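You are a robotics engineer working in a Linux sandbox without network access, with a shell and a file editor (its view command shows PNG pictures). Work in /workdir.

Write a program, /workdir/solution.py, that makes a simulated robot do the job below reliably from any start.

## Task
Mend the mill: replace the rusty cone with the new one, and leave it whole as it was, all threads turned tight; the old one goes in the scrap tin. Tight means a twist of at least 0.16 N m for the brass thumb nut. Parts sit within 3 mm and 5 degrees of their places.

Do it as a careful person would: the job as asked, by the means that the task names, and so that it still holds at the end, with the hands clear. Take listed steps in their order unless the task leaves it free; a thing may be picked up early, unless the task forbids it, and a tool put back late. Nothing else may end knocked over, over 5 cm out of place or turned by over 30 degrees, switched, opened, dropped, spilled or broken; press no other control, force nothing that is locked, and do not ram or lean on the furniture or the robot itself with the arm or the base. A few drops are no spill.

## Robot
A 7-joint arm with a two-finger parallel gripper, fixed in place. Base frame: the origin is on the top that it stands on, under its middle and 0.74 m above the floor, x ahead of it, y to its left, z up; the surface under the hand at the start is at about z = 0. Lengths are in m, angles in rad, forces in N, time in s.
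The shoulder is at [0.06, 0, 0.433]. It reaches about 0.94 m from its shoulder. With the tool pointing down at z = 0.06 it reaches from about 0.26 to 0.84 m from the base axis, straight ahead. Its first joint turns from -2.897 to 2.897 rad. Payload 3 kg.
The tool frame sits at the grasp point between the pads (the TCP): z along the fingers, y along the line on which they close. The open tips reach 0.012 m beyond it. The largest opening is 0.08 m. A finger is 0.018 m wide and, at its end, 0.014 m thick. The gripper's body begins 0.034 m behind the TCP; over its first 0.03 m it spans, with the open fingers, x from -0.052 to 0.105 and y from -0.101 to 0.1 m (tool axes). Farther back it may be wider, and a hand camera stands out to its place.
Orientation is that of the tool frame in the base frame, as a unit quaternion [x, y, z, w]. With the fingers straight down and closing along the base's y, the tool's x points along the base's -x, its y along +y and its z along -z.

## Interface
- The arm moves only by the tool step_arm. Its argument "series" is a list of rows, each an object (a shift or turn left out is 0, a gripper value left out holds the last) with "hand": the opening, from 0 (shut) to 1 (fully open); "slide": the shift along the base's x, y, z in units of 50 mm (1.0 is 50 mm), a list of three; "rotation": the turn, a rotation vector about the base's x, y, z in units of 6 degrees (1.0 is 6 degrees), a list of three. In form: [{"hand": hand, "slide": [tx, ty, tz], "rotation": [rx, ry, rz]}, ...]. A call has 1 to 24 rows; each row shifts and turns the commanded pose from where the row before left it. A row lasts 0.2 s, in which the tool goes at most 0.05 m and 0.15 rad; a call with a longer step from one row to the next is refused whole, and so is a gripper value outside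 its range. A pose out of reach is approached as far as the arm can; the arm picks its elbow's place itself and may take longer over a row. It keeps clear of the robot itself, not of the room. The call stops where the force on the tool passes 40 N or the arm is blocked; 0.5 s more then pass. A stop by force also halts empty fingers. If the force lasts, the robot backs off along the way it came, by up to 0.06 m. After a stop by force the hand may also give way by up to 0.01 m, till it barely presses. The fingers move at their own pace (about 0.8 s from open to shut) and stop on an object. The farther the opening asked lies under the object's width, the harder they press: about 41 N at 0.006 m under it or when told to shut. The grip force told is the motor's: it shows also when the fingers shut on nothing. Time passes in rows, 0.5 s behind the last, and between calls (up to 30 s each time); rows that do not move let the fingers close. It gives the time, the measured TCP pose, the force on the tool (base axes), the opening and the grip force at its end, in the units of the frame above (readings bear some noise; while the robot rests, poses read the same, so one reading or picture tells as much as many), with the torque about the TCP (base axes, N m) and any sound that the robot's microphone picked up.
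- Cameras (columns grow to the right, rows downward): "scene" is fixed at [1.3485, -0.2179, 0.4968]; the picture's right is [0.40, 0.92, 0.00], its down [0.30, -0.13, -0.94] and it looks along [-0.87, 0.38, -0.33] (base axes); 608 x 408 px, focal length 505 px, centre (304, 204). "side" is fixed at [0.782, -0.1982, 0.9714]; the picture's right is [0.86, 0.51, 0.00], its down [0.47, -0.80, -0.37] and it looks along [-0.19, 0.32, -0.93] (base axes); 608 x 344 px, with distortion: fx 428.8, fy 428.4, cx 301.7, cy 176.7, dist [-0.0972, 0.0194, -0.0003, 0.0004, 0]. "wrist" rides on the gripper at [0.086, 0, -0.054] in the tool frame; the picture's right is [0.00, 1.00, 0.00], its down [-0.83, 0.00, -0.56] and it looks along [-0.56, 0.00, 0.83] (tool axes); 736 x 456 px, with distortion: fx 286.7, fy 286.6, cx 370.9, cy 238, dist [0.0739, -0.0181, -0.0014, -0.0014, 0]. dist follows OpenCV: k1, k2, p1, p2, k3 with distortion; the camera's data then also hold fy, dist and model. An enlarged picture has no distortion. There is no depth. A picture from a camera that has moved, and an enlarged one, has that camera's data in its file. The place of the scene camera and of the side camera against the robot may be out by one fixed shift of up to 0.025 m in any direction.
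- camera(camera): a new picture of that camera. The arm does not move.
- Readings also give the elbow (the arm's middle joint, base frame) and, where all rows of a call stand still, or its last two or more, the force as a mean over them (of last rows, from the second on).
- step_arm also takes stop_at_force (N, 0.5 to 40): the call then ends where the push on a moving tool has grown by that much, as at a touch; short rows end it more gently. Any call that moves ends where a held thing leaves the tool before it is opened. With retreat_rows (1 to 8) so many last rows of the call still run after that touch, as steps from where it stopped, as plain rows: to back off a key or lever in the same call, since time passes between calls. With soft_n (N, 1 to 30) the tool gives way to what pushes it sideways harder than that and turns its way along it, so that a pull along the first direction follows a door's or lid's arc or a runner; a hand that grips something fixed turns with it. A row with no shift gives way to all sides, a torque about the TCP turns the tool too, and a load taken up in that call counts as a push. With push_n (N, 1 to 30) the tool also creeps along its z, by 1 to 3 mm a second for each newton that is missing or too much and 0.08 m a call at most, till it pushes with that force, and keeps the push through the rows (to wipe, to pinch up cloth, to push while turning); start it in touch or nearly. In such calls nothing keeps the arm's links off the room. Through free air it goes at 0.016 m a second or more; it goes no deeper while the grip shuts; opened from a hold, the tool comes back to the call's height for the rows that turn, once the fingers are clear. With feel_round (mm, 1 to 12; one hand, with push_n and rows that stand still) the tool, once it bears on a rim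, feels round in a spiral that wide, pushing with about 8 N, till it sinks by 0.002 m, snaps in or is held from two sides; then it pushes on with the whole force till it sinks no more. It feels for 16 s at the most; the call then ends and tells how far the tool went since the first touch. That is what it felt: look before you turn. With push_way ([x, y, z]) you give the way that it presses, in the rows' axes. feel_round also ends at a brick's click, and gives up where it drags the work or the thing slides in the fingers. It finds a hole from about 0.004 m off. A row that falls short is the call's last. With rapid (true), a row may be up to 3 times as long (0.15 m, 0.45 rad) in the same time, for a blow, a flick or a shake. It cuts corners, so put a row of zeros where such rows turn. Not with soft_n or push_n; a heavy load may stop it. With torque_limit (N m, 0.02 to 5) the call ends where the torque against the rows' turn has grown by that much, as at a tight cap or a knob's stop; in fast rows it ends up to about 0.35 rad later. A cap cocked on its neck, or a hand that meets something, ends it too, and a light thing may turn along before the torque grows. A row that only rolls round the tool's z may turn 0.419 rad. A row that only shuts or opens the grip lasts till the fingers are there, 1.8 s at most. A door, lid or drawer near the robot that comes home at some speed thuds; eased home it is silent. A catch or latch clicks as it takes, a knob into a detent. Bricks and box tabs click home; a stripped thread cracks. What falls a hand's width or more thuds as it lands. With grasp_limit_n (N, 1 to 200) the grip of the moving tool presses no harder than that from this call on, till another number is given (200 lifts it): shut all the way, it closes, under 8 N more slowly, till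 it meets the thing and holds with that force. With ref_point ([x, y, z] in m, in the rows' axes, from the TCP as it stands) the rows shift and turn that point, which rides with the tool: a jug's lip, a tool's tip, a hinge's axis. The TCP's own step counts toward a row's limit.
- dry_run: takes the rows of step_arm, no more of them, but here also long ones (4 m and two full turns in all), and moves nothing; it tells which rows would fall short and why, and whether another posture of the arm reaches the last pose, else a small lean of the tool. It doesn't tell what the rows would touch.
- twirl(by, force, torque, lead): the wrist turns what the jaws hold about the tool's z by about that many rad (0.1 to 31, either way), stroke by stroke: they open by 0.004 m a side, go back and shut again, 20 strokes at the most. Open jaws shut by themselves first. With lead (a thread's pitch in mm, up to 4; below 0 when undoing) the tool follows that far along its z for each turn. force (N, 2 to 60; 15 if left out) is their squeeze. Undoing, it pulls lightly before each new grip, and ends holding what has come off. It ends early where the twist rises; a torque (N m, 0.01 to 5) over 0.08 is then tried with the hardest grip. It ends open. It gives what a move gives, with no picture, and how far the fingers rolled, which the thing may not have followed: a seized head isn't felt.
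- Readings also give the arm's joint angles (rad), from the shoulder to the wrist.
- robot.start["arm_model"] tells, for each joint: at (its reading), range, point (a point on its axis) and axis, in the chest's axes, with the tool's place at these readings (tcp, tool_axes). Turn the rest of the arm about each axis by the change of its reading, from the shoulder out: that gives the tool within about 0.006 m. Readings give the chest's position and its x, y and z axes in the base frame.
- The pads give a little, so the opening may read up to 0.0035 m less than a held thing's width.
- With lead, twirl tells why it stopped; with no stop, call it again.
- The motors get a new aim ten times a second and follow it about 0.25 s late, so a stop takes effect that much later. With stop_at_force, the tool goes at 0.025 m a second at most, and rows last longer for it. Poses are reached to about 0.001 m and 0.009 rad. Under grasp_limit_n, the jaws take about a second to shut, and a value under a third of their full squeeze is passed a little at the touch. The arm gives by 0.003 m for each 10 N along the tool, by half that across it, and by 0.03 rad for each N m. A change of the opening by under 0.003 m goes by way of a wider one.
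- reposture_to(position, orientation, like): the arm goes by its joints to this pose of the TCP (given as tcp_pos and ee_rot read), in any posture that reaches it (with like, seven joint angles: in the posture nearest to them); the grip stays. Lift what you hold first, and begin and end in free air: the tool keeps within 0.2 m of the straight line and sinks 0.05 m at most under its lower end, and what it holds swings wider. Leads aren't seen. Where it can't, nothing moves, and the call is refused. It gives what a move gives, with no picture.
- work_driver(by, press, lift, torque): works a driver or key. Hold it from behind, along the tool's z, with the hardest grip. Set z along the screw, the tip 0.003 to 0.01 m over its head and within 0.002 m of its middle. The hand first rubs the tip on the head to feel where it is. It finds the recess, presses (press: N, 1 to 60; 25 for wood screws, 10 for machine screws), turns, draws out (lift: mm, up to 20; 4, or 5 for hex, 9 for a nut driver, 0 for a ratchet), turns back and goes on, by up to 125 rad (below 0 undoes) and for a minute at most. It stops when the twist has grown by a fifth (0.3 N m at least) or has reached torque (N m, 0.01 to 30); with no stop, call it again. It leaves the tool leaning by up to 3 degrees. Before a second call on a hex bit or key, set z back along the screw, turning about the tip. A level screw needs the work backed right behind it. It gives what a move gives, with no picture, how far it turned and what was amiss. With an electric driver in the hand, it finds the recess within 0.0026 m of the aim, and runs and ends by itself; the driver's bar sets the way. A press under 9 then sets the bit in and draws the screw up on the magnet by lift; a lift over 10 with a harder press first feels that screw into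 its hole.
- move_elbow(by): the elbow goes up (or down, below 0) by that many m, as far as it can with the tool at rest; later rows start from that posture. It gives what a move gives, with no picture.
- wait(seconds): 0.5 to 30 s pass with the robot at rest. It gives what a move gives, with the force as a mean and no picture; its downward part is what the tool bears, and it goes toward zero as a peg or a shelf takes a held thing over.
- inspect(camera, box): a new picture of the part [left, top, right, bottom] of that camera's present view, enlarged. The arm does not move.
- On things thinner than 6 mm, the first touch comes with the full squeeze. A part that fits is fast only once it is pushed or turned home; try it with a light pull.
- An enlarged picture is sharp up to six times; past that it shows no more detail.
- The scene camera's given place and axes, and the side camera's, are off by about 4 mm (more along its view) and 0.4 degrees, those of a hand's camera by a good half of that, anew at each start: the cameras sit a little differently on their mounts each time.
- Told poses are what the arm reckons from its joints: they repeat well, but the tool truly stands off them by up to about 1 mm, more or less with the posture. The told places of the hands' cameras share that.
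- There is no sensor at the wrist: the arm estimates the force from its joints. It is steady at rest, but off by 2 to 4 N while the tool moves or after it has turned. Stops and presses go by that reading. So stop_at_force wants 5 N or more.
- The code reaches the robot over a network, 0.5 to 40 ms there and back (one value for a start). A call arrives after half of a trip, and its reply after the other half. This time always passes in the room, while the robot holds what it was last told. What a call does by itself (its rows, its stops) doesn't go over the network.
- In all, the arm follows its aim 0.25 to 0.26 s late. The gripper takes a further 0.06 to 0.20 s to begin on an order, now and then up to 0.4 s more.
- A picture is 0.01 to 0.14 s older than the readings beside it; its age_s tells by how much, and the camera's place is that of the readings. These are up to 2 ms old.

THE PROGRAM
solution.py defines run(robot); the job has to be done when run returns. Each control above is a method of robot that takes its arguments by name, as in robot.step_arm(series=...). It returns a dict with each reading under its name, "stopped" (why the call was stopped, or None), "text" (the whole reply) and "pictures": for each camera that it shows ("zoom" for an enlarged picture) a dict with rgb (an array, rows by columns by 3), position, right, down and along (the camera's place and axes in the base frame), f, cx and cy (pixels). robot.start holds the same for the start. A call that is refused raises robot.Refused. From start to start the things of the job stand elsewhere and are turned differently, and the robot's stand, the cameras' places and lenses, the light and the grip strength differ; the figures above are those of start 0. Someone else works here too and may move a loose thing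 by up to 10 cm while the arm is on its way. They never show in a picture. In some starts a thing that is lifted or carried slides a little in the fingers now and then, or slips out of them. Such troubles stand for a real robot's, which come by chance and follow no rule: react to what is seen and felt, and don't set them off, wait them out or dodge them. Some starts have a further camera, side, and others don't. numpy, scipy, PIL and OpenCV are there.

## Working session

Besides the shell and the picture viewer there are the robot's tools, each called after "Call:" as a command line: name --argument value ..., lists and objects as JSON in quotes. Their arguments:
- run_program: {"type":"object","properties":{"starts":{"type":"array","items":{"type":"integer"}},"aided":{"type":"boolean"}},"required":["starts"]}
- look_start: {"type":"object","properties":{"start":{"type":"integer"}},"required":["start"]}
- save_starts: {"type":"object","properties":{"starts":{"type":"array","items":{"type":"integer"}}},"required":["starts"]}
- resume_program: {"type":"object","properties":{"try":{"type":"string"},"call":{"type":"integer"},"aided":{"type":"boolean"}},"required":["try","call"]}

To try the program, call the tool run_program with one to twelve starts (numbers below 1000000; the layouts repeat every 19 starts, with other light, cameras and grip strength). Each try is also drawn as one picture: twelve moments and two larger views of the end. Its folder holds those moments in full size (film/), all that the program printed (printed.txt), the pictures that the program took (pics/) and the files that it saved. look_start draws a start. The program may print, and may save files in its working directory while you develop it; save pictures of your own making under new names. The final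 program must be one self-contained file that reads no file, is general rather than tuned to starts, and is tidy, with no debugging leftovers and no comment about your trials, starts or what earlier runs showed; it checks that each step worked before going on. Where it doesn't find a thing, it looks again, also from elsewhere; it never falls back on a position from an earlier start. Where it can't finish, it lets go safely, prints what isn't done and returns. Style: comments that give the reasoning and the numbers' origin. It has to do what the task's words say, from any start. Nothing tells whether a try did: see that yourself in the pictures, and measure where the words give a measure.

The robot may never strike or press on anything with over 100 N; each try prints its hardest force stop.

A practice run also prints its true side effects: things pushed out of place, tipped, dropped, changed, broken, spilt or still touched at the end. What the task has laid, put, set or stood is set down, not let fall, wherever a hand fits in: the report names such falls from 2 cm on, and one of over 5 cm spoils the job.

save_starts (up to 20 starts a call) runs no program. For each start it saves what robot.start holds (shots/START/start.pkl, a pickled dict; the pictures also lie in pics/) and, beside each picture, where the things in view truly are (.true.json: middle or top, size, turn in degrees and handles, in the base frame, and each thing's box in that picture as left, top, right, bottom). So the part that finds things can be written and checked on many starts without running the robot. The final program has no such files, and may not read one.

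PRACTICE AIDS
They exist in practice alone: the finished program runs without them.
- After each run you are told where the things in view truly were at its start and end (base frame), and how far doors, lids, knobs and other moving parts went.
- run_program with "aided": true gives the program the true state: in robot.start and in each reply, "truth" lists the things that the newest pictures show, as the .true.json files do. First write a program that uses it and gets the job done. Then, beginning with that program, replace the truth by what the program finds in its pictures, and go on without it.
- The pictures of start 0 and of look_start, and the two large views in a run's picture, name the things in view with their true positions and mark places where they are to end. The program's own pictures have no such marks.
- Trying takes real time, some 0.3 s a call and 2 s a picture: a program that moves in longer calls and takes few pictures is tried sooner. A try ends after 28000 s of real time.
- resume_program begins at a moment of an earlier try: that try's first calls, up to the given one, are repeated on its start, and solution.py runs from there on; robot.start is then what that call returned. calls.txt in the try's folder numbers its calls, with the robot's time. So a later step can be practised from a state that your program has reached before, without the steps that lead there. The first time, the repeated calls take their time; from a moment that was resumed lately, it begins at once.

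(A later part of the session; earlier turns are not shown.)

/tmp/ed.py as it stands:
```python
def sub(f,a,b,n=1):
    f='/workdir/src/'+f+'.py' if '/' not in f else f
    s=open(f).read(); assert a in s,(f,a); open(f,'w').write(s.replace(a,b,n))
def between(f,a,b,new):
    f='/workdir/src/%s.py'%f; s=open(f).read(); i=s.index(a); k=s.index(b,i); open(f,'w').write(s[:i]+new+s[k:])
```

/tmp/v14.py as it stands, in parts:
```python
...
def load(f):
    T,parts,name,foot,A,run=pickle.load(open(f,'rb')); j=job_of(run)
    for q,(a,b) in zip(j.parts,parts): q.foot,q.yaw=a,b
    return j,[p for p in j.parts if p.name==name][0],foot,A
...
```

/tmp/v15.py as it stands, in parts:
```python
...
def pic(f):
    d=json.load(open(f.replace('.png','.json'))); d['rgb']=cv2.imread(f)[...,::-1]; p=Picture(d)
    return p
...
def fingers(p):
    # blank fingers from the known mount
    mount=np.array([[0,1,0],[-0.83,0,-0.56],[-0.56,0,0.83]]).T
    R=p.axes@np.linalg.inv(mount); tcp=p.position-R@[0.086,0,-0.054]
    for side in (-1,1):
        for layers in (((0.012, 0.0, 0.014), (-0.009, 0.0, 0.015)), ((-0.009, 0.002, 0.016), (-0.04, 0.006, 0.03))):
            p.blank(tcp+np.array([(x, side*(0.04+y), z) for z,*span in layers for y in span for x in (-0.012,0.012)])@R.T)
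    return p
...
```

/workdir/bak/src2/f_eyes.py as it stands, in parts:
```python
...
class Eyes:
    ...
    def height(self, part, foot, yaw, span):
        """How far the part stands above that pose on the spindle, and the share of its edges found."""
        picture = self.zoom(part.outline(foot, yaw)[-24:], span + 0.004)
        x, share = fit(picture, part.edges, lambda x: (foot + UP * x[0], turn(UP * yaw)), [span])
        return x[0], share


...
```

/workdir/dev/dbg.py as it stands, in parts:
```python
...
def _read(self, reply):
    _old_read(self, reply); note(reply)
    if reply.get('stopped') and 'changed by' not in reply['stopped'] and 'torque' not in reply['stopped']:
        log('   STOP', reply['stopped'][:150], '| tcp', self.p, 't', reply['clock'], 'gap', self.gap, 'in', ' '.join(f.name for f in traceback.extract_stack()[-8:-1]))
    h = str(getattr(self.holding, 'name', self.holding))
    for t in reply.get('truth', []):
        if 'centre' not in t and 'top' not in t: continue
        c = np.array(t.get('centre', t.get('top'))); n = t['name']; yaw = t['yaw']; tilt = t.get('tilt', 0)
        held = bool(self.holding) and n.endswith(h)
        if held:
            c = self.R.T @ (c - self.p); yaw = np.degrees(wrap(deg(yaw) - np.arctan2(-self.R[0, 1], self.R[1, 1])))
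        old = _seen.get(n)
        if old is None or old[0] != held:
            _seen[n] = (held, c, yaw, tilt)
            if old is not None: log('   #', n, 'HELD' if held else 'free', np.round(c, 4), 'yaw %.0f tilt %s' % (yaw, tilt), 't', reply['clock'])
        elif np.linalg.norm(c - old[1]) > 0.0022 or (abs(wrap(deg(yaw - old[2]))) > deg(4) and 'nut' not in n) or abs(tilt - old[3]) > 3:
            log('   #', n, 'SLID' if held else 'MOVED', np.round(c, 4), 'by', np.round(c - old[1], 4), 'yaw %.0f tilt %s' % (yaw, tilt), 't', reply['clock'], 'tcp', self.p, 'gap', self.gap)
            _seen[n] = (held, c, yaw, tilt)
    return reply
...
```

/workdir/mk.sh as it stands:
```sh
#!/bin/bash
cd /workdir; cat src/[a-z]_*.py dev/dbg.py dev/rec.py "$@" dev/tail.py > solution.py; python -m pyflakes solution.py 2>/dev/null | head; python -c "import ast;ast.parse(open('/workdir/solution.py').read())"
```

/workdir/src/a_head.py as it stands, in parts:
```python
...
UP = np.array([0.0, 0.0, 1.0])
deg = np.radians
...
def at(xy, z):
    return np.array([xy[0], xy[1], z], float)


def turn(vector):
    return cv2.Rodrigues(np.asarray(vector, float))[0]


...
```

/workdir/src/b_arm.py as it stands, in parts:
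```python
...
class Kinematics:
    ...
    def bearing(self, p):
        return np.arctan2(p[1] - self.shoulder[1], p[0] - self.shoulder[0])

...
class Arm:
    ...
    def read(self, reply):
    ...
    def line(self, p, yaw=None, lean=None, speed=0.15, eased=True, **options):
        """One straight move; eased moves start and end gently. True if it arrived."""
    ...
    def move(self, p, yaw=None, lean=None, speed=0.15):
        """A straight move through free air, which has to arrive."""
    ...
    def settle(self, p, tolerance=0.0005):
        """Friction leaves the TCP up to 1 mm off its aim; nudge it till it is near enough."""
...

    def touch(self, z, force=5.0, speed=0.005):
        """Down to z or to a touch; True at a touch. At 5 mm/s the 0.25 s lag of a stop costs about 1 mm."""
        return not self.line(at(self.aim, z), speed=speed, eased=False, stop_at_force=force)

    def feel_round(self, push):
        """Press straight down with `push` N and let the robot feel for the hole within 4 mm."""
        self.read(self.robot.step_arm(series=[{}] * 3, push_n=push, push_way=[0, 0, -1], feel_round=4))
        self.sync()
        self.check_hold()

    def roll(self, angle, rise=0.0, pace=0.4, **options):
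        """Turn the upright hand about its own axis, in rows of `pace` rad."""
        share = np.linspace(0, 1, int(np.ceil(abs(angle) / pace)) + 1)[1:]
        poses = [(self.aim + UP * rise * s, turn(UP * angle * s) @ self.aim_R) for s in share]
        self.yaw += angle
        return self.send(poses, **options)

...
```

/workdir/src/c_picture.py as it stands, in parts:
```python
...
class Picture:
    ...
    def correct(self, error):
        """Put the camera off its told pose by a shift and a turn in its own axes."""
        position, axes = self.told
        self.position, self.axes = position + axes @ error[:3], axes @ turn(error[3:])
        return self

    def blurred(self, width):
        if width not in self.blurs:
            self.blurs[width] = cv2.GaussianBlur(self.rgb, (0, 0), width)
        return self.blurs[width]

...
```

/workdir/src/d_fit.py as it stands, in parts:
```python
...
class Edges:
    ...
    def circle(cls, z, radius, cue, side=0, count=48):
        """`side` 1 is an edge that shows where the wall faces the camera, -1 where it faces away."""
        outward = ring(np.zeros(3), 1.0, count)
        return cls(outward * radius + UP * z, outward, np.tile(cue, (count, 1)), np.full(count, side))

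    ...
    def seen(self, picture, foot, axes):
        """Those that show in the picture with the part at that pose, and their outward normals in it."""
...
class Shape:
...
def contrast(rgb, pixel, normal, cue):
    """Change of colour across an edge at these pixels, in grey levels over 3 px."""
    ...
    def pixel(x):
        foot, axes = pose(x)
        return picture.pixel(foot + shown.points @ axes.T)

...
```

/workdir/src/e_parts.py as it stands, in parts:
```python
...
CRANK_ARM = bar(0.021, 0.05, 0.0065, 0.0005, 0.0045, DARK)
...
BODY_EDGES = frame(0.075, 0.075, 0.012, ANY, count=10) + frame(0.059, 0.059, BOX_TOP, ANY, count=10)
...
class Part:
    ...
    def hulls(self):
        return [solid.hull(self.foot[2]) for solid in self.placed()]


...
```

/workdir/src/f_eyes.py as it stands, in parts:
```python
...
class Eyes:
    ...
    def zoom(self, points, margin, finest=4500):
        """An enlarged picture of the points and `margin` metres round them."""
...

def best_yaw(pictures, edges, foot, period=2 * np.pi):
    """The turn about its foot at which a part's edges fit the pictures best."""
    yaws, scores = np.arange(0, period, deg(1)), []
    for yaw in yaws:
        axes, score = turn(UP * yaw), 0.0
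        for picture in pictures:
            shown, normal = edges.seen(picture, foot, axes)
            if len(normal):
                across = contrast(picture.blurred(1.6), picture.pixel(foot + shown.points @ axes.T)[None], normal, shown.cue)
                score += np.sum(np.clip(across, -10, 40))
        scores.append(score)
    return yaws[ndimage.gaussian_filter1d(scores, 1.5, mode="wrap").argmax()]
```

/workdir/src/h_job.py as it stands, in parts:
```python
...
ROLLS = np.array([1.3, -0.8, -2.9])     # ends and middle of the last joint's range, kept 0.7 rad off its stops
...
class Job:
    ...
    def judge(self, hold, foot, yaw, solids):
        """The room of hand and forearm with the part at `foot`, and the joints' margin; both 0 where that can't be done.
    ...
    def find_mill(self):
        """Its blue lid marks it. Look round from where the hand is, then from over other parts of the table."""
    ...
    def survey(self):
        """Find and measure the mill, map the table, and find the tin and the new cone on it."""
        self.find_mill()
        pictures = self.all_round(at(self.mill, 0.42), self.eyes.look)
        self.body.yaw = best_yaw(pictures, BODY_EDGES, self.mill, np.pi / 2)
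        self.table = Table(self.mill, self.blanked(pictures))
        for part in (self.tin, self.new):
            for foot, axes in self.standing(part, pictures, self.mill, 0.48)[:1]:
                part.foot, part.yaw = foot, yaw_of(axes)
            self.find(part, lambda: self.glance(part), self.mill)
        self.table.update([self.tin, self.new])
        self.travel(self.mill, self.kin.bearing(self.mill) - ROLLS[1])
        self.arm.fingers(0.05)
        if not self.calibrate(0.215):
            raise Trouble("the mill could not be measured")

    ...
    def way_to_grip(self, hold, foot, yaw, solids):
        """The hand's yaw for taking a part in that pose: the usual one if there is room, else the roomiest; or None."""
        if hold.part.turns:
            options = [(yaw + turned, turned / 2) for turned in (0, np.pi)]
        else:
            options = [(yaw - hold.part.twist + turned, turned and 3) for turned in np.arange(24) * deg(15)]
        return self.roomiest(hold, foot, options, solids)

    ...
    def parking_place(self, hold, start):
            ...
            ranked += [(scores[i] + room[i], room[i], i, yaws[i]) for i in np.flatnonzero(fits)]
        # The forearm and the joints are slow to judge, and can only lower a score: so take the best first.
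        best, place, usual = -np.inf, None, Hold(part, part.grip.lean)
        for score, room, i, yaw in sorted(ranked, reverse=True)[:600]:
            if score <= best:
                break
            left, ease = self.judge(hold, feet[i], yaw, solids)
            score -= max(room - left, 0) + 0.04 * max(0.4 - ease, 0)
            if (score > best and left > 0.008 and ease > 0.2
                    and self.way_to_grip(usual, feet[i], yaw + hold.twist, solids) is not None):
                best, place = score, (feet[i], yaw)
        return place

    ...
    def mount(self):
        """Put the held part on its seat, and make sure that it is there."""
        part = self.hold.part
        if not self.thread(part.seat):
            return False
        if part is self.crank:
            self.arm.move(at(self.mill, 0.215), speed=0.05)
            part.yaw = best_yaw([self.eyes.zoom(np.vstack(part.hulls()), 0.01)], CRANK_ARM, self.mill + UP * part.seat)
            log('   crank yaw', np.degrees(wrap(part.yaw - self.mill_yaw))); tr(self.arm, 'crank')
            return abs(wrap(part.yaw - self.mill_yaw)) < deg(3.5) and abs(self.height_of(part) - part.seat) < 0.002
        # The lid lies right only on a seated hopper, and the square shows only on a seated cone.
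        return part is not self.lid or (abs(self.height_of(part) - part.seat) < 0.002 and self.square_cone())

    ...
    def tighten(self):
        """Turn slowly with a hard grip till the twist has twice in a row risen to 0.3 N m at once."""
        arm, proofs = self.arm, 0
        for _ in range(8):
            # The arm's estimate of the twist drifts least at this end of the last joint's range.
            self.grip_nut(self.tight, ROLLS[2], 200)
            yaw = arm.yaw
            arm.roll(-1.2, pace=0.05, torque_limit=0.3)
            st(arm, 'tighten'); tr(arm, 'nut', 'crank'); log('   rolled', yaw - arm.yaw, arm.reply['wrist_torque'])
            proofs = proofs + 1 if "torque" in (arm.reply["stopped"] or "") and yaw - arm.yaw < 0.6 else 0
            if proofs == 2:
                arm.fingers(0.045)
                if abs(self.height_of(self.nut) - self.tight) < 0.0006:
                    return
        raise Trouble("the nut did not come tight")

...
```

View /tmp/o.png

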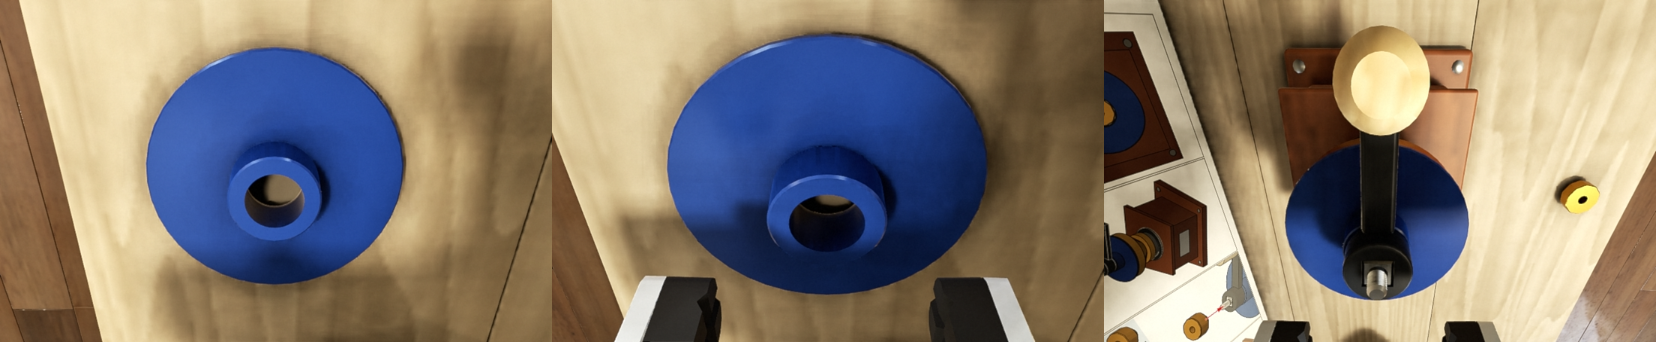

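```bash
cd /workdir && cat > /tmp/v17.py <<'E'
exec(open('/tmp/v15.py').read().split("if __name__")[0])
run='/workdir/runs/043_start60'; d=pickle.load(open(run+'/survey.pkl','rb')); mill=d['mill']
R=pickle.load(open(run+'/rec.pkl','rb')); err=R[-1]['error']; print(np.round(err,4), np.degrees(d['yaw']))
p=pic(run+'/pics/453_zoom.png').correct(err); foot=mill+UP*0.157
im=p.rgb[...,::-1].astype(np.uint8).copy()
for yaw in (44,45,46,48,215):
    axes=turn(UP*deg(yaw)); shown,normal=CRANK_ARM.seen(p,foot,axes); px=p.pixel(foot+shown.points@axes.T)
    a=contrast(p.blurred(1.6),px[None],normal,shown.cue); print(yaw,len(px),np.clip(a,-10,40).sum(),np.round(a[0]))
    if yaw in (45,215):
        for q in px: cv2.circle(im,tuple(np.round(q).astype(int)),1,(0,255,0),-1)
cv2.imwrite('/tmp/o.png',im); print(np.degrees(best_yaw([p],CRANK_ARM,foot)))
E
python /tmp/v17.py
```

```text
[ 0.0003  0.0014 -0.0002 -0.0021 -0.0002  0.0005] 45.0
44 24 -186.8167702102661 [  3.   4.   1.  -3. -11. -17. -16. -15. -19. -12. -21. -11.  -8.  -6.
  -8. -12. -13.  -9. -10. -15. -20. -29. -33. -25.]
45 24 123.35269065856933 [ 18.  20.  20.  20.  18.  19.  20.  21.  21.  23.  22.  21. -21. -22.
 -23. -24. -29. -29. -25. -27. -30. -42. -60. -57.]
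46 24 246.17497504234314 [ 29.  31.  31.  31.  32.  34.  33.  29.  26.  20.  15.  11.  -0.  -2.
  -3.  -2.  -5.  -8.  -7. -11. -13. -23. -45. -51.]
48 24 49.47702421665191 [15. 12.  7.  3.  2.  2.  1.  2.  2.  1.  0.  1.  2.  1.  0.  1.  1.  1.
  1.  1.  4.  2. -4. -9.]
215 24 183.33024169921873 [  0.   8.  11.  -1.  -1.   6.  11.  10.   2.  -5. -11.  -7.  19.  23.
   7.  -2.  -1.   5.   9.  17.  18.  21.  40.   6.]
216.0
```

View /tmp/o.png

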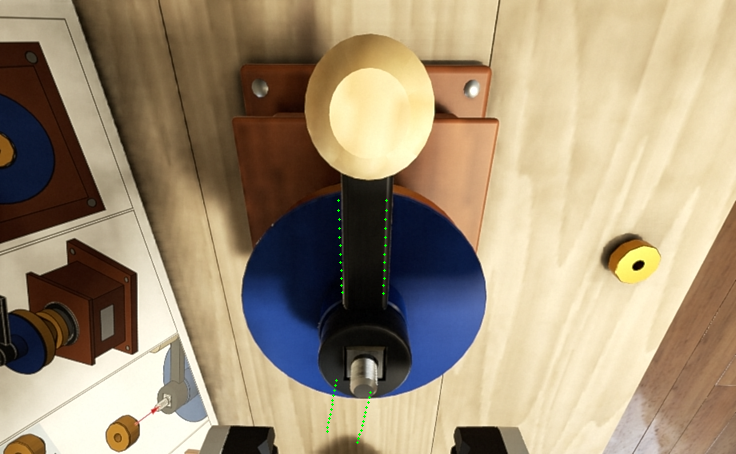

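```bash
cd /workdir && for r in runs/043_start*; do echo $r $(grep rolled $r/log.txt | awk '{printf "%.3f ", $2}'); done; grep -h "^tighten" runs/043_start58/log.txt | sed 's/.*t [0-9.]* //'; grep -B1 -A1 "above seat" runs/043_start58/log.txt | grep -v TRUE | sed 's/  */ /g' | cut -c1-150 | head -40
```

```text
runs/043_start57
runs/043_start58 0.031 0.035
runs/043_start59 0.026 0.038
runs/043_start60 0.008 0.008
runs/043_start61 0.006 0.004
runs/043_start62 0.024 0.033
runs/043_start63 0.001 0.007
runs/043_start64 0.128 0.142
runs/043_start65 0.004 0.001
runs/043_start66 0.004 0.002 0.016 0.006 0.008 0.008 0.010 0.008
runs/043_start67 0.014 0.004
runs/043_start68 0.101 0.095
stopped in row 2: the torque grew by the amount asked; the c
stopped in row 3: the torque grew by the amount asked; the c
top [0.5012 0.1204 0.2029] yaw 89.8 F [-0.4, -0.1, 1.2] gap 0.0218 q [ 0. 0.2 0.2 2.5 -0.1 0.4 -1.2] t 66.5 stopped in row 20: the force on the tool c
 above seat 0.0004 nut
 # brass thumb nut MOVED [0.5 0.12 0.185] by [0. 0. 0.003] yaw 2 tilt 0 t 91.9 tcp [0.5005 0.12 0.1915] gap 0.0289
--
lower [0.5007 0.1205 0.2242] yaw 0.3 F [0.0, 0.6, -3.1] gap 0.0183 q [ 0.2 0.1 0.1 2.5 -0. 0.5 0.3] t 330.9 stopped in row 21: the force on the tool c
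 above seat 0.0662
 STOP stopped in row 3: it sank and bears again, or is held from two sides; the commanded pose is now the measured one | tcp [0.4992 0.1201 0.1576] t 
feel [0.4992 0.1201 0.1576] yaw -0.2 F [0.8, 1.3, -0.9] gap 0.0183 q [ 0.2 0.3 0. 2.5 -0. 0.3 0.3] t 340.4 stopped in row 3: it sank and bears again, 
 above seat -0.0004
lower [0.4992 0.1201 0.1577] yaw -0.2 F [-0.2, 0.0, -1.9] gap 0.0183 q [ 0.2 0.3 0. 2.5 -0. 0.3 0.3] t 341.6 stopped in row 4: the force on the tool c
 above seat -0.0003
 # new cone free [0.5 0.12 0.128] yaw 145 tilt 0 t 342.5
--
lower [0.502 0.0779 0.1405] yaw 0.1 F [-0.4, 0.1, 0.5] gap 0.0039 q [0.1 0.7 0. 1.9 0.1 1.3 0.1] t 377.2 stopped in row 6: the force on the tool chang
 above seat 0.0000
 # brass hopper free [0.5 0.119 0.117] yaw 2 tilt 0 t 378.6
--
lower [0.5009 0.1208 0.1569] yaw 0.0 F [0.5, -0.1, 0.3] gap 0.0293 q [ 0.2 0.3 0. 2.5 -0. 0.3 0.3] t 412.8 stopped in row 7: the force on the tool cha
 above seat -0.0001
 # hopper lid free [0.5 0.12 0.146] yaw 0 tilt 0 t 413.7
top [0.5008 0.1196 0.1699] yaw 89.8 F [0.2, 0.1, 1.1] gap 0.0222 q [-0. 0.3 0.3 2.5 -0.2 0.3 -1.1] t 424.9 stopped in row 20: the force on the tool ch
 above seat 0.0004 lid
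square [0.5006 0.1196 0.1717] yaw 90.0 F [0.6, 0.2, 0.2] gap 0.0183 q [-0. 0.3 0.3 2.5 -0.2 0.3 -1.1] t 427.5 
--
lower [0.5013 0.1202 0.1867] yaw 0.0 F [0.8, 0.7, 0.0] gap 0.0293 q [ 0.1 0.2 0.1 2.5 -0.1 0.4 0.3] t 462.0 stopped in row 21: the force on the tool c
 above seat 0.0157
 STOP stopped in row 3: it sank and bears again, or is held from two sides; the commanded pose is now the measured one | tcp [0.4997 0.1207 0.1719] t 
feel [0.4997 0.1207 0.1719] yaw 0.1 F [0.7, 0.3, 1.7] gap 0.0293 q [ 0.1 0.3 0.1 2.5 -0.1 0.3 0.4] t 466.1 stopped in row 3: it sank and bears again, 
 above seat 0.0009
lower [0.4999 0.1207 0.1719] yaw 0.1 F [-0.7, 0.3, 0.3] gap 0.0293 q [ 0.1 0.3 0.1 2.5 -0.1 0.3 0.4] t 467.3 stopped in row 3: the force on the tool c
 above seat 0.0009
 # mill crank free [0.535 0.12 0.176] yaw 0 tilt 3 t 468.2
--
top [0.5002 0.1204 0.1861] yaw 89.8 F [-0.7, 1.5, 1.4] gap 0.0222 q [-0.1 0.2 0.3 2.5 -0.2 0.4 -1.1] t 480.2 stopped in row 20: the force on the tool 
 above seat 0.0006 crank
mount -> True t 480.9 real 394
--
lower [0.5006 0.1202 0.1956] yaw 0.2 F [0.1, -0.2, 0.1] gap 0.0285 q [-0.1 0.2 0.3 2.5 -0.2 0.4 0.4] t 513.5 stopped in row 7: the force on the tool c
 above seat -0.0004
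 # brass thumb nut free [0.5 0.12 0.19] yaw -180 tilt 0 t 514.6
```

```bash
cd /workdir && python - <<'E'
exec(open('/tmp/ed.py').read())
between('b_arm','    def touch(self, z','    def feel_round','''    def touch(self, z, force=5.0, speed=0.005):
        """Down to z or to a touch; True at a touch. At 5 mm/s the 0.25 s lag of a stop costs about 1 mm.

        The force is only estimated and can stop the hand in free air, so a touch counts once it repeats at the same height.
        """
        last = np.inf
        for _ in range(5):
            if self.line(at(self.aim, z), speed=speed, eased=False, stop_at_force=force):
                return False
            if self.p[2] > last - 0.0006:
                break
            last, speed = self.p[2], min(speed, 0.008)
        return True

''')
between('f_eyes','def best_yaw','    for yaw in yaws:','''def best_yaw(pictures, edges, foot, low=0.0, high=2 * np.pi):
    """The turn about its foot, from low to high, at which a part's edges fit the pictures best."""
    yaws, scores = np.arange(low, high, deg(1)), []
''')
sub('h_job','best_yaw(pictures, BODY_EDGES, self.mill, np.pi / 2)','best_yaw(pictures, BODY_EDGES, self.mill, high=np.pi / 2)')
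sub('h_job','''            part.yaw = best_yaw([self.eyes.zoom(np.vstack(part.hulls()), 0.01)], CRANK_ARM, self.mill + UP * part.seat)
''','''            picture = self.eyes.zoom(np.vstack(part.hulls()), 0.01, finest=1700)
            part.yaw = best_yaw([picture], CRANK_ARM, part.foot, self.mill_yaw - deg(30), self.mill_yaw + deg(30))
''')
sub('h_job','CRANK_ARM, part.foot, self.mill_yaw - deg(30)','CRANK_ARM, self.mill + UP * part.seat, self.mill_yaw - deg(30)')
sub('h_job','if proofs == 2:','if proofs >= 2:')
sub('h_job','''            if (score > best and left > 0.008 and ease > 0.2
                    and self.way_to_grip(usual, feet[i], yaw + hold.twist, solids) is not None):
                best, place = score, (feet[i], yaw)
''','''            if score > best and left > 0.008 and ease > 0.2:
                again = self.way_to_grip(usual, feet[i], yaw + hold.twist, solids)      # it has to be picked up there too
                if again is not None and self.judge(usual, feet[i], again, solids)[0] > 0.008:
                    best, place = score, (feet[i], yaw)
''')
sub('dev/dbg.py',"and 'torque' not in reply['stopped']","and 'torque' not in reply['stopped'] and 'it sank' not in reply['stopped']")
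E
cat > dev/e25.py <<'E'
def _run0(robot):
    j = Job(robot); a = j.arm; rng = np.random.default_rng(1)
    j.find_mill(); j.nut.foot = j.mill + UP * 0.174; j.tight = 0.174
    a.move(at(j.mill, 0.23)); out = []
    for k in range(6):
        a.fingers(0.038); a.roll(j.kin.bearing(j.mill) - ROLLS[2] - a.yaw); a.move(at(j.mill, 0.225 + 0.002 * (k % 2)), speed=0.03); a.settle(a.aim, 0.001); a.fingers(0.029)
        y = a.yaw; a.roll(-1.2, pace=0.05, torque_limit=0.3); out.append((round(y - a.yaw, 2), 'torque' in (a.reply['stopped'] or '')))
    print(out)
E
./mk.sh dev/e25.py; cat /tmp/v9.py | head -40; time python /tmp/v9.py 2>&1 | tail -22 | cut -c1-200
```

```text
import sys; sys.path.insert(0,'/workdir/dev')
from off import *
import time
G=src('a_head','b_arm','c_picture','d_fit','e_parts','f_eyes','g_table','h_job'); G['log']=lambda *a:None; globals().update(G)
def job_of(run):
    d=pickle.load(open(run+'/survey.pkl','rb')); j=Job.__new__(Job); j.kin=Kinematics(start(num(run))); j.parts=make_parts()
    j.nut,j.crank,j.lid,j.hopper,j.rusty,j.new,j.tin,j.body=j.parts; j.mill=d['mill']; j.mill_yaw=d['yaw']; j.table=Table.__new__(Table); j.table.__dict__.update(d['table'])
    j.body.foot,j.body.yaw=j.mill,j.mill_yaw
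    for p,(f,y) in zip(j.parts,d['parts']): p.foot,p.yaw=f,y
    for p in j.parts[:5]: p.foot,p.yaw=j.mill+UP*p.seat,j.mill_yaw
    return j
def runs():
    R={}
    for f in sorted(glob.glob('/workdir/runs/0*/survey.pkl')): R[num(f[:-11])%19]=f[:-11]
    return [R[k] for k in sorted(R)]
def plan(run):
    j=job_of(run); s='%2d'%(num(run)%19); t0=time.time()
    for p in j.parts[:4]:
        h=Hold(p,p.grip.lean); S=j.solids(p,False)
        y=j.way_to_grip(h,p.foot,p.yaw,S) if p is not j.nut else j.kin.bearing(j.mill)-ROLLS[2]
        if y is None: s+=' | NO PICK '+p.name; break
        r=j.judge(h,p.foot,y,S)[0]; h.twist=p.twist=wrap(p.yaw-y); p.foot=None; pl=j.parking_place(h,y)
        if not pl: s+=' | NO PARK '+p.name; break
        r2=j.judge(h,*pl,j.solids(p)); p.foot,p.yaw=pl[0],pl[1]+h.twist
        s+=' | %s %3.0f d%3.0f t%4.0f r%3.0f e%.1f'%(p.name[:3],1e3*min(r,.099),1e3*np.linalg.norm(pl[0]-j.mill),np.degrees(pl[1]-y),1e3*min(r2[0],.099),r2[1])
    s+=' | tin %s'%[int(np.degrees(l)) for l in deg([0,-15,-30]) if j.tin_place(Hold(j.rusty,l))][:1]; j.rusty.foot=j.tin.foot
    for p in (j.new,j.hopper,j.lid,j.crank,j.nut):
        h=Hold(p,p.grip.lean); S=j.solids(p); y=j.way_to_grip(h,p.foot,p.yaw,S)
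        s+=' %s'%('NONE' if y is None else '%2.0f'%(1e3*min(j.judge(h,p.foot,y,S)[0],.099))); p.foot=j.mill+UP*p.seat
    return s+' %.0fs'%(time.time()-t0)
if __name__=='__main__':
    from multiprocessing import Pool
    for s in Pool(2).map(plan,runs(),1): print(s)
 0 | nut  83 d181 t -30 r 28 e0.6 | cra  83 d196 t   0 r 24 e0.8 | lid  83 d175 t  30 r 27 e0.3 | hop  82 d181 t   0 r 28 e0.6 | tin [0] 45 28 27 24 28 5s
 1 | nut  74 d180 t -30 r 27 e0.5 | cra  74 d196 t  -0 r 24 e0.8 | lid  74 d282 t  -0 r 42 e0.6 | hop  99 d176 t   0 r 24 e0.5 | tin [-14] 51 24 42 24 27 5s
 2 | nut  99 d181 t -30 r 27 e0.4 | cra  99 d159 t   0 r 22 e0.4 | lid  99 d201 t  -0 r 27 e0.8 | hop  76 d176 t   0 r 24 e0.5 | tin [0] 44 24 27 22 27 6s
 3 | nut  49 d196 t -30 r 24 e0.4 | cra  49 d202 t   0 r 25 e0.7 | lid  49 d212 t   0 r 35 e0.8 | hop  67 d181 t   0 r 26 e0.5 | tin [0] 30 26 41 25 39 5s
 4 | nut  50 d180 t -30 r 28 e0.6 | cra  50 d204 t  -0 r 32 e0.8 | lid  50 d201 t   0 r 27 e0.3 | hop  68 d176 t   0 r 24 e0.6 | tin [0] 26 24 27 32 28 5s
 5 | nut  43 d195 t -30 r 24 e0.4 | cra  42 d240 t  -0 r 31 e0.7 | lid  42 d329 t   0 r 14 e0.5 | hop  55 d162 t   0 r 32 e0.7 | tin [0] 28 32 14 36 33 5s
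 6 | nut  99 d170 t   0 r 15 e0.7 | cra  89 d208 t   0 r 30 e0.8 | lid  80 d201 t   0 r 27 e0.5 | hop  99 d162 t   0 r 30 e0.6 | tin [0] 60 30 27 30 15 5s
 7 | nut  93 d181 t -30 r 26 e0.6 | cra  81 d215 t   0 r 30 e0.8 | lid  72 d150 t  60 r 32 e0.3 | hop  97 d196 t   0 r 27 e0.4 | tin [0] 12 27 32 30 26 5s
 8 | nut  20 d181 t -30 r 30 e0.4 | cra  24 d200 t  -0 r 24 e0.8 | lid  24 d200 t   0 r 31 e0.7 | hop  61 d182 t   0 r 29 e0.6 | tin [0] -61 29 31 24 30 5s
 9 | nut  44 d181 t -30 r 27 e0.6 | cra  44 d201 t   0 r 27 e0.8 | lid  44 d162 t   0 r 23 e0.3 | hop  60 d176 t   0 r 25 e0.6 | tin [0] 31 25 23 27 27 5s
10 | nut  65 d274 t -30 r 24 e0.8 | cra  70 d195 t  30 r 17 e0.7 | lid  70 d159 t  60 r 21 e0.3 | hop  77 d181 t  30 r 16 e0.4 | tin [0] -20 16 21 17 24 5s
11 | nut  13 d195 t -30 r 29 e0.5 | cra  13 d250 t   0 r 27 e0.8 | lid  52 d346 t   0 r 21 e0.5 | hop  33 d191 t   0 r 26 e0.4 | tin [0] 32 28 21 27 29 5s
12 | nut  69 d168 t -30 r 30 e0.6 | cra  55 d204 t  -0 r 24 e0.8 | lid  44 d225 t   0 r 62 e0.3 | hop  87 d181 t -30 r 30 e0.5 | tin [0] -50 30 62 24 30 5s
13 | nut  16 d240 t -30 r 30 e0.7 | cra  13 d289 t  -0 r 27 e0.8 | lid  27 d350 t  -0 r 24 e0.6 | hop  49 d190 t   0 r 30 e0.5 | tin [0] 48 50 24 27 30 4s
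14 | nut  99 d181 t -30 r 25 e0.7 | cra  99 d210 t   0 r 28 e0.8 | lid  99 d175 t  30 r 24 e0.4 | hop  95 d181 t   0 r 27 e0.5 | tin [0] 37 27 24 28 25 6s
15 | nut  36 d181 t -30 r 27 e0.4 | cra  36 d202 t   0 r 28 e0.6 | lid  36 d287 t   0 r 26 e0.6 | hop  63 d181 t   0 r 27 e0.6 | tin [0] 39 27 26 28 27 6s
16 | nut  72 d170 t -30 r 27 e0.6 | cra  65 d211 t  -0 r 28 e0.8 | lid  65 d204 t   0 r 30 e0.3 | hop  99 d181 t   0 r 27 e0.5 | tin [0] -45 27 30 28 27 5s
17 | nut  42 d183 t -30 r 29 e0.6 | cra  45 d196 t  -0 r 27 e0.8 | lid  45 d150 t   0 r 27 e0.3 | hop  74 d197 t   0 r 27 e0.7 | tin [-29] 44 27 27 27 29 5s
18 | nut  13 d181 t -30 r 29 e0.7 | cra  13 d212 t   0 r 33 e0.8 | lid  40 d162 t   0 r 42 e0.4 | hop  49 d181 t   0 r 26 e0.5 | tin [0] -55 26 42 33 29 4s
real	0m50.745s
user	1m34.384s
sys	0m1.733s
```

Call:
run_program --starts '[57,60,63,67]' --aided true

```text
start 57: the program ran to its end; ended at 81 s after 49 calls; force stops 0; side effects: none; picture: runs/044_start57/film.png
truly, at the start (base frame, m): new cone middle [0.715, 0.081, 0.045], turned -3.0 degrees; brass hopper middle [0.55, 0.12, 0.117], turned 0.0 degrees; hopper lid middle [0.55, 0.12, 0.146], turned 0.0 degrees; mill crank middle [0.585, 0.12, 0.176], turned 0.0 degrees; brass thumb nut middle [0.55, 0.12, 0.182], turned 0.0 degrees; scrap top [0.792, 0.193, 0.004], turned 0.0 degrees
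truly, at the end (base frame, m): new cone middle [0.715, 0.081, 0.045], turned -3.0 degrees; brass hopper middle [0.55, 0.12, 0.117], turned 0.0 degrees; hopper lid middle [0.55, 0.12, 0.146], turned 0.0 degrees; mill crank middle [0.585, 0.12, 0.176], turned 0.0 degrees; brass thumb nut middle [0.55, 0.12, 0.182], turned 0.0 degrees; scrap top [0.792, 0.193, 0.004], turned 0.0 degrees; poppy mill leaflet middle [0.635, 0.398, 0.133], turned 0.0 degrees; scrap tin middle [0.792, 0.193, 0.015], turned 0.0 degrees
[(np.float64(1.2), False), (np.float64(1.2), False), (np.float64(1.2), False), (np.float64(1.2), False), (np.float64(1.2), False), (np.float64(1.2), False)]

start 60: the program ran to its end; ended at 77 s after 47 calls; force stops 0; side effects: none; picture: runs/044_start60/film.png
truly, at the start (base frame, m): new cone middle [0.415, 0.364, 0.045], turned -175.0 degrees; brass hopper middle [0.304, 0.403, 0.117], turned 45.0 degrees; hopper lid middle [0.304, 0.403, 0.146], turned 45.0 degrees; mill crank middle [0.329, 0.428, 0.176], turned 45.0 degrees; brass thumb nut middle [0.304, 0.403, 0.182], turned 45.0 degrees; scrap top [0.607, 0.516, 0.004], turned 21.0 degrees; poppy mill leaflet middle [0.055, 0.497, 0.133], turned 47.0 degrees
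truly, at the end (base frame, m): new cone middle [0.415, 0.364, 0.045], turned -175.0 degrees; brass hopper middle [0.304, 0.403, 0.117], turned 45.0 degrees; hopper lid middle [0.304, 0.403, 0.146], turned 45.0 degrees; mill crank middle [0.329, 0.428, 0.176], turned 45.0 degrees; brass thumb nut middle [0.304, 0.403, 0.182], turned 45.0 degrees; scrap top [0.607, 0.516, 0.004], turned 21.0 degrees; poppy mill leaflet middle [0.055, 0.497, 0.133], turned 47.0 degrees; scrap tin middle [0.607, 0.516, 0.015], turned 21.0 degrees
[(np.float64(1.2), False), (np.float64(0.17), True), (np.float64(1.2), False), (np.float64(1.2), False), (np.float64(1.2), False), (np.float64(1.2), False)]

start 63: the program ran to its end; ended at 82 s after 49 calls; force stops 0; side effects: none; picture: runs/044_start63/film.png
truly, at the start (base frame, m): new cone middle [-0.01, -0.521, 0.045], turned -85.0 degrees; brass hopper middle [0.12, -0.35, 0.117], turned -90.0 degrees; hopper lid middle [0.12, -0.35, 0.146], turned -90.0 degrees; mill crank middle [0.12, -0.385, 0.176], turned -90.0 degrees; brass thumb nut middle [0.12, -0.35, 0.182], turned -90.0 degrees; scrap top [0.168, -0.705, 0.004], turned -59.0 degrees; poppy mill leaflet middle [0.466, -0.438, 0.133], turned -92.0 degrees
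truly, at the end (base frame, m): new cone middle [-0.01, -0.521, 0.045], turned -85.0 degrees; brass hopper middle [0.12, -0.35, 0.117], turned -90.0 degrees; hopper lid middle [0.12, -0.35, 0.146], turned -90.0 degrees; mill crank middle [0.12, -0.385, 0.176], turned -90.0 degrees; brass thumb nut middle [0.12, -0.35, 0.182], turned -90.0 degrees; scrap top [0.168, -0.705, 0.004], turned -59.0 degrees; poppy mill leaflet middle [0.466, -0.438, 0.133], turned -92.0 degrees; scrap tin middle [0.168, -0.705, 0.015], turned -59.0 degrees
[(np.float64(1.2), False), (np.float64(1.2), False), (np.float64(1.2), False), (np.float64(1.2), False), (np.float64(1.2), False), (np.float64(1.2), False)]

start 67: the program ran to its end; ended at 81 s after 49 calls; force stops 0; side effects: none; picture: runs/044_start67/film.png
truly, at the start (base frame, m): new cone middle [0.431, -0.2, 0.045], turned -54.0 degrees; brass hopper middle [0.332, -0.233, 0.117], turned -45.0 degrees; hopper lid middle [0.332, -0.233, 0.146], turned -45.0 degrees; mill crank middle [0.357, -0.258, 0.176], turned -45.0 degrees; brass thumb nut middle [0.332, -0.233, 0.182], turned -45.0 degrees; scrap top [0.47, -0.395, 0.004], turned 133.0 degrees; poppy mill leaflet middle [0.594, -0.127, 0.133], turned -53.0 degrees
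truly, at the end (base frame, m): new cone middle [0.431, -0.2, 0.045], turned -54.0 degrees; brass hopper middle [0.332, -0.233, 0.117], turned -45.0 degrees; hopper lid middle [0.332, -0.233, 0.146], turned -45.0 degrees; mill crank middle [0.357, -0.258, 0.176], turned -45.0 degrees; brass thumb nut middle [0.332, -0.233, 0.182], turned -45.0 degrees; scrap top [0.47, -0.395, 0.004], turned 133.0 degrees; scrap tin middle [0.47, -0.395, 0.015], turned 133.0 degrees; poppy mill leaflet middle [0.594, -0.127, 0.133], turned -53.0 degrees
[(np.float64(1.2), False), (np.float64(1.2), False), (np.float64(1.2), False), (np.float64(1.2), False), (np.float64(0.64), True), (np.float64(1.2), False)]
```

```bash
cd /workdir && sed -i 's/yaw - arm.yaw < 0.6 else 0/yaw - arm.yaw < 0.4 else 0/' src/h_job.py && ./mk.sh
```

```text
(no output)
```

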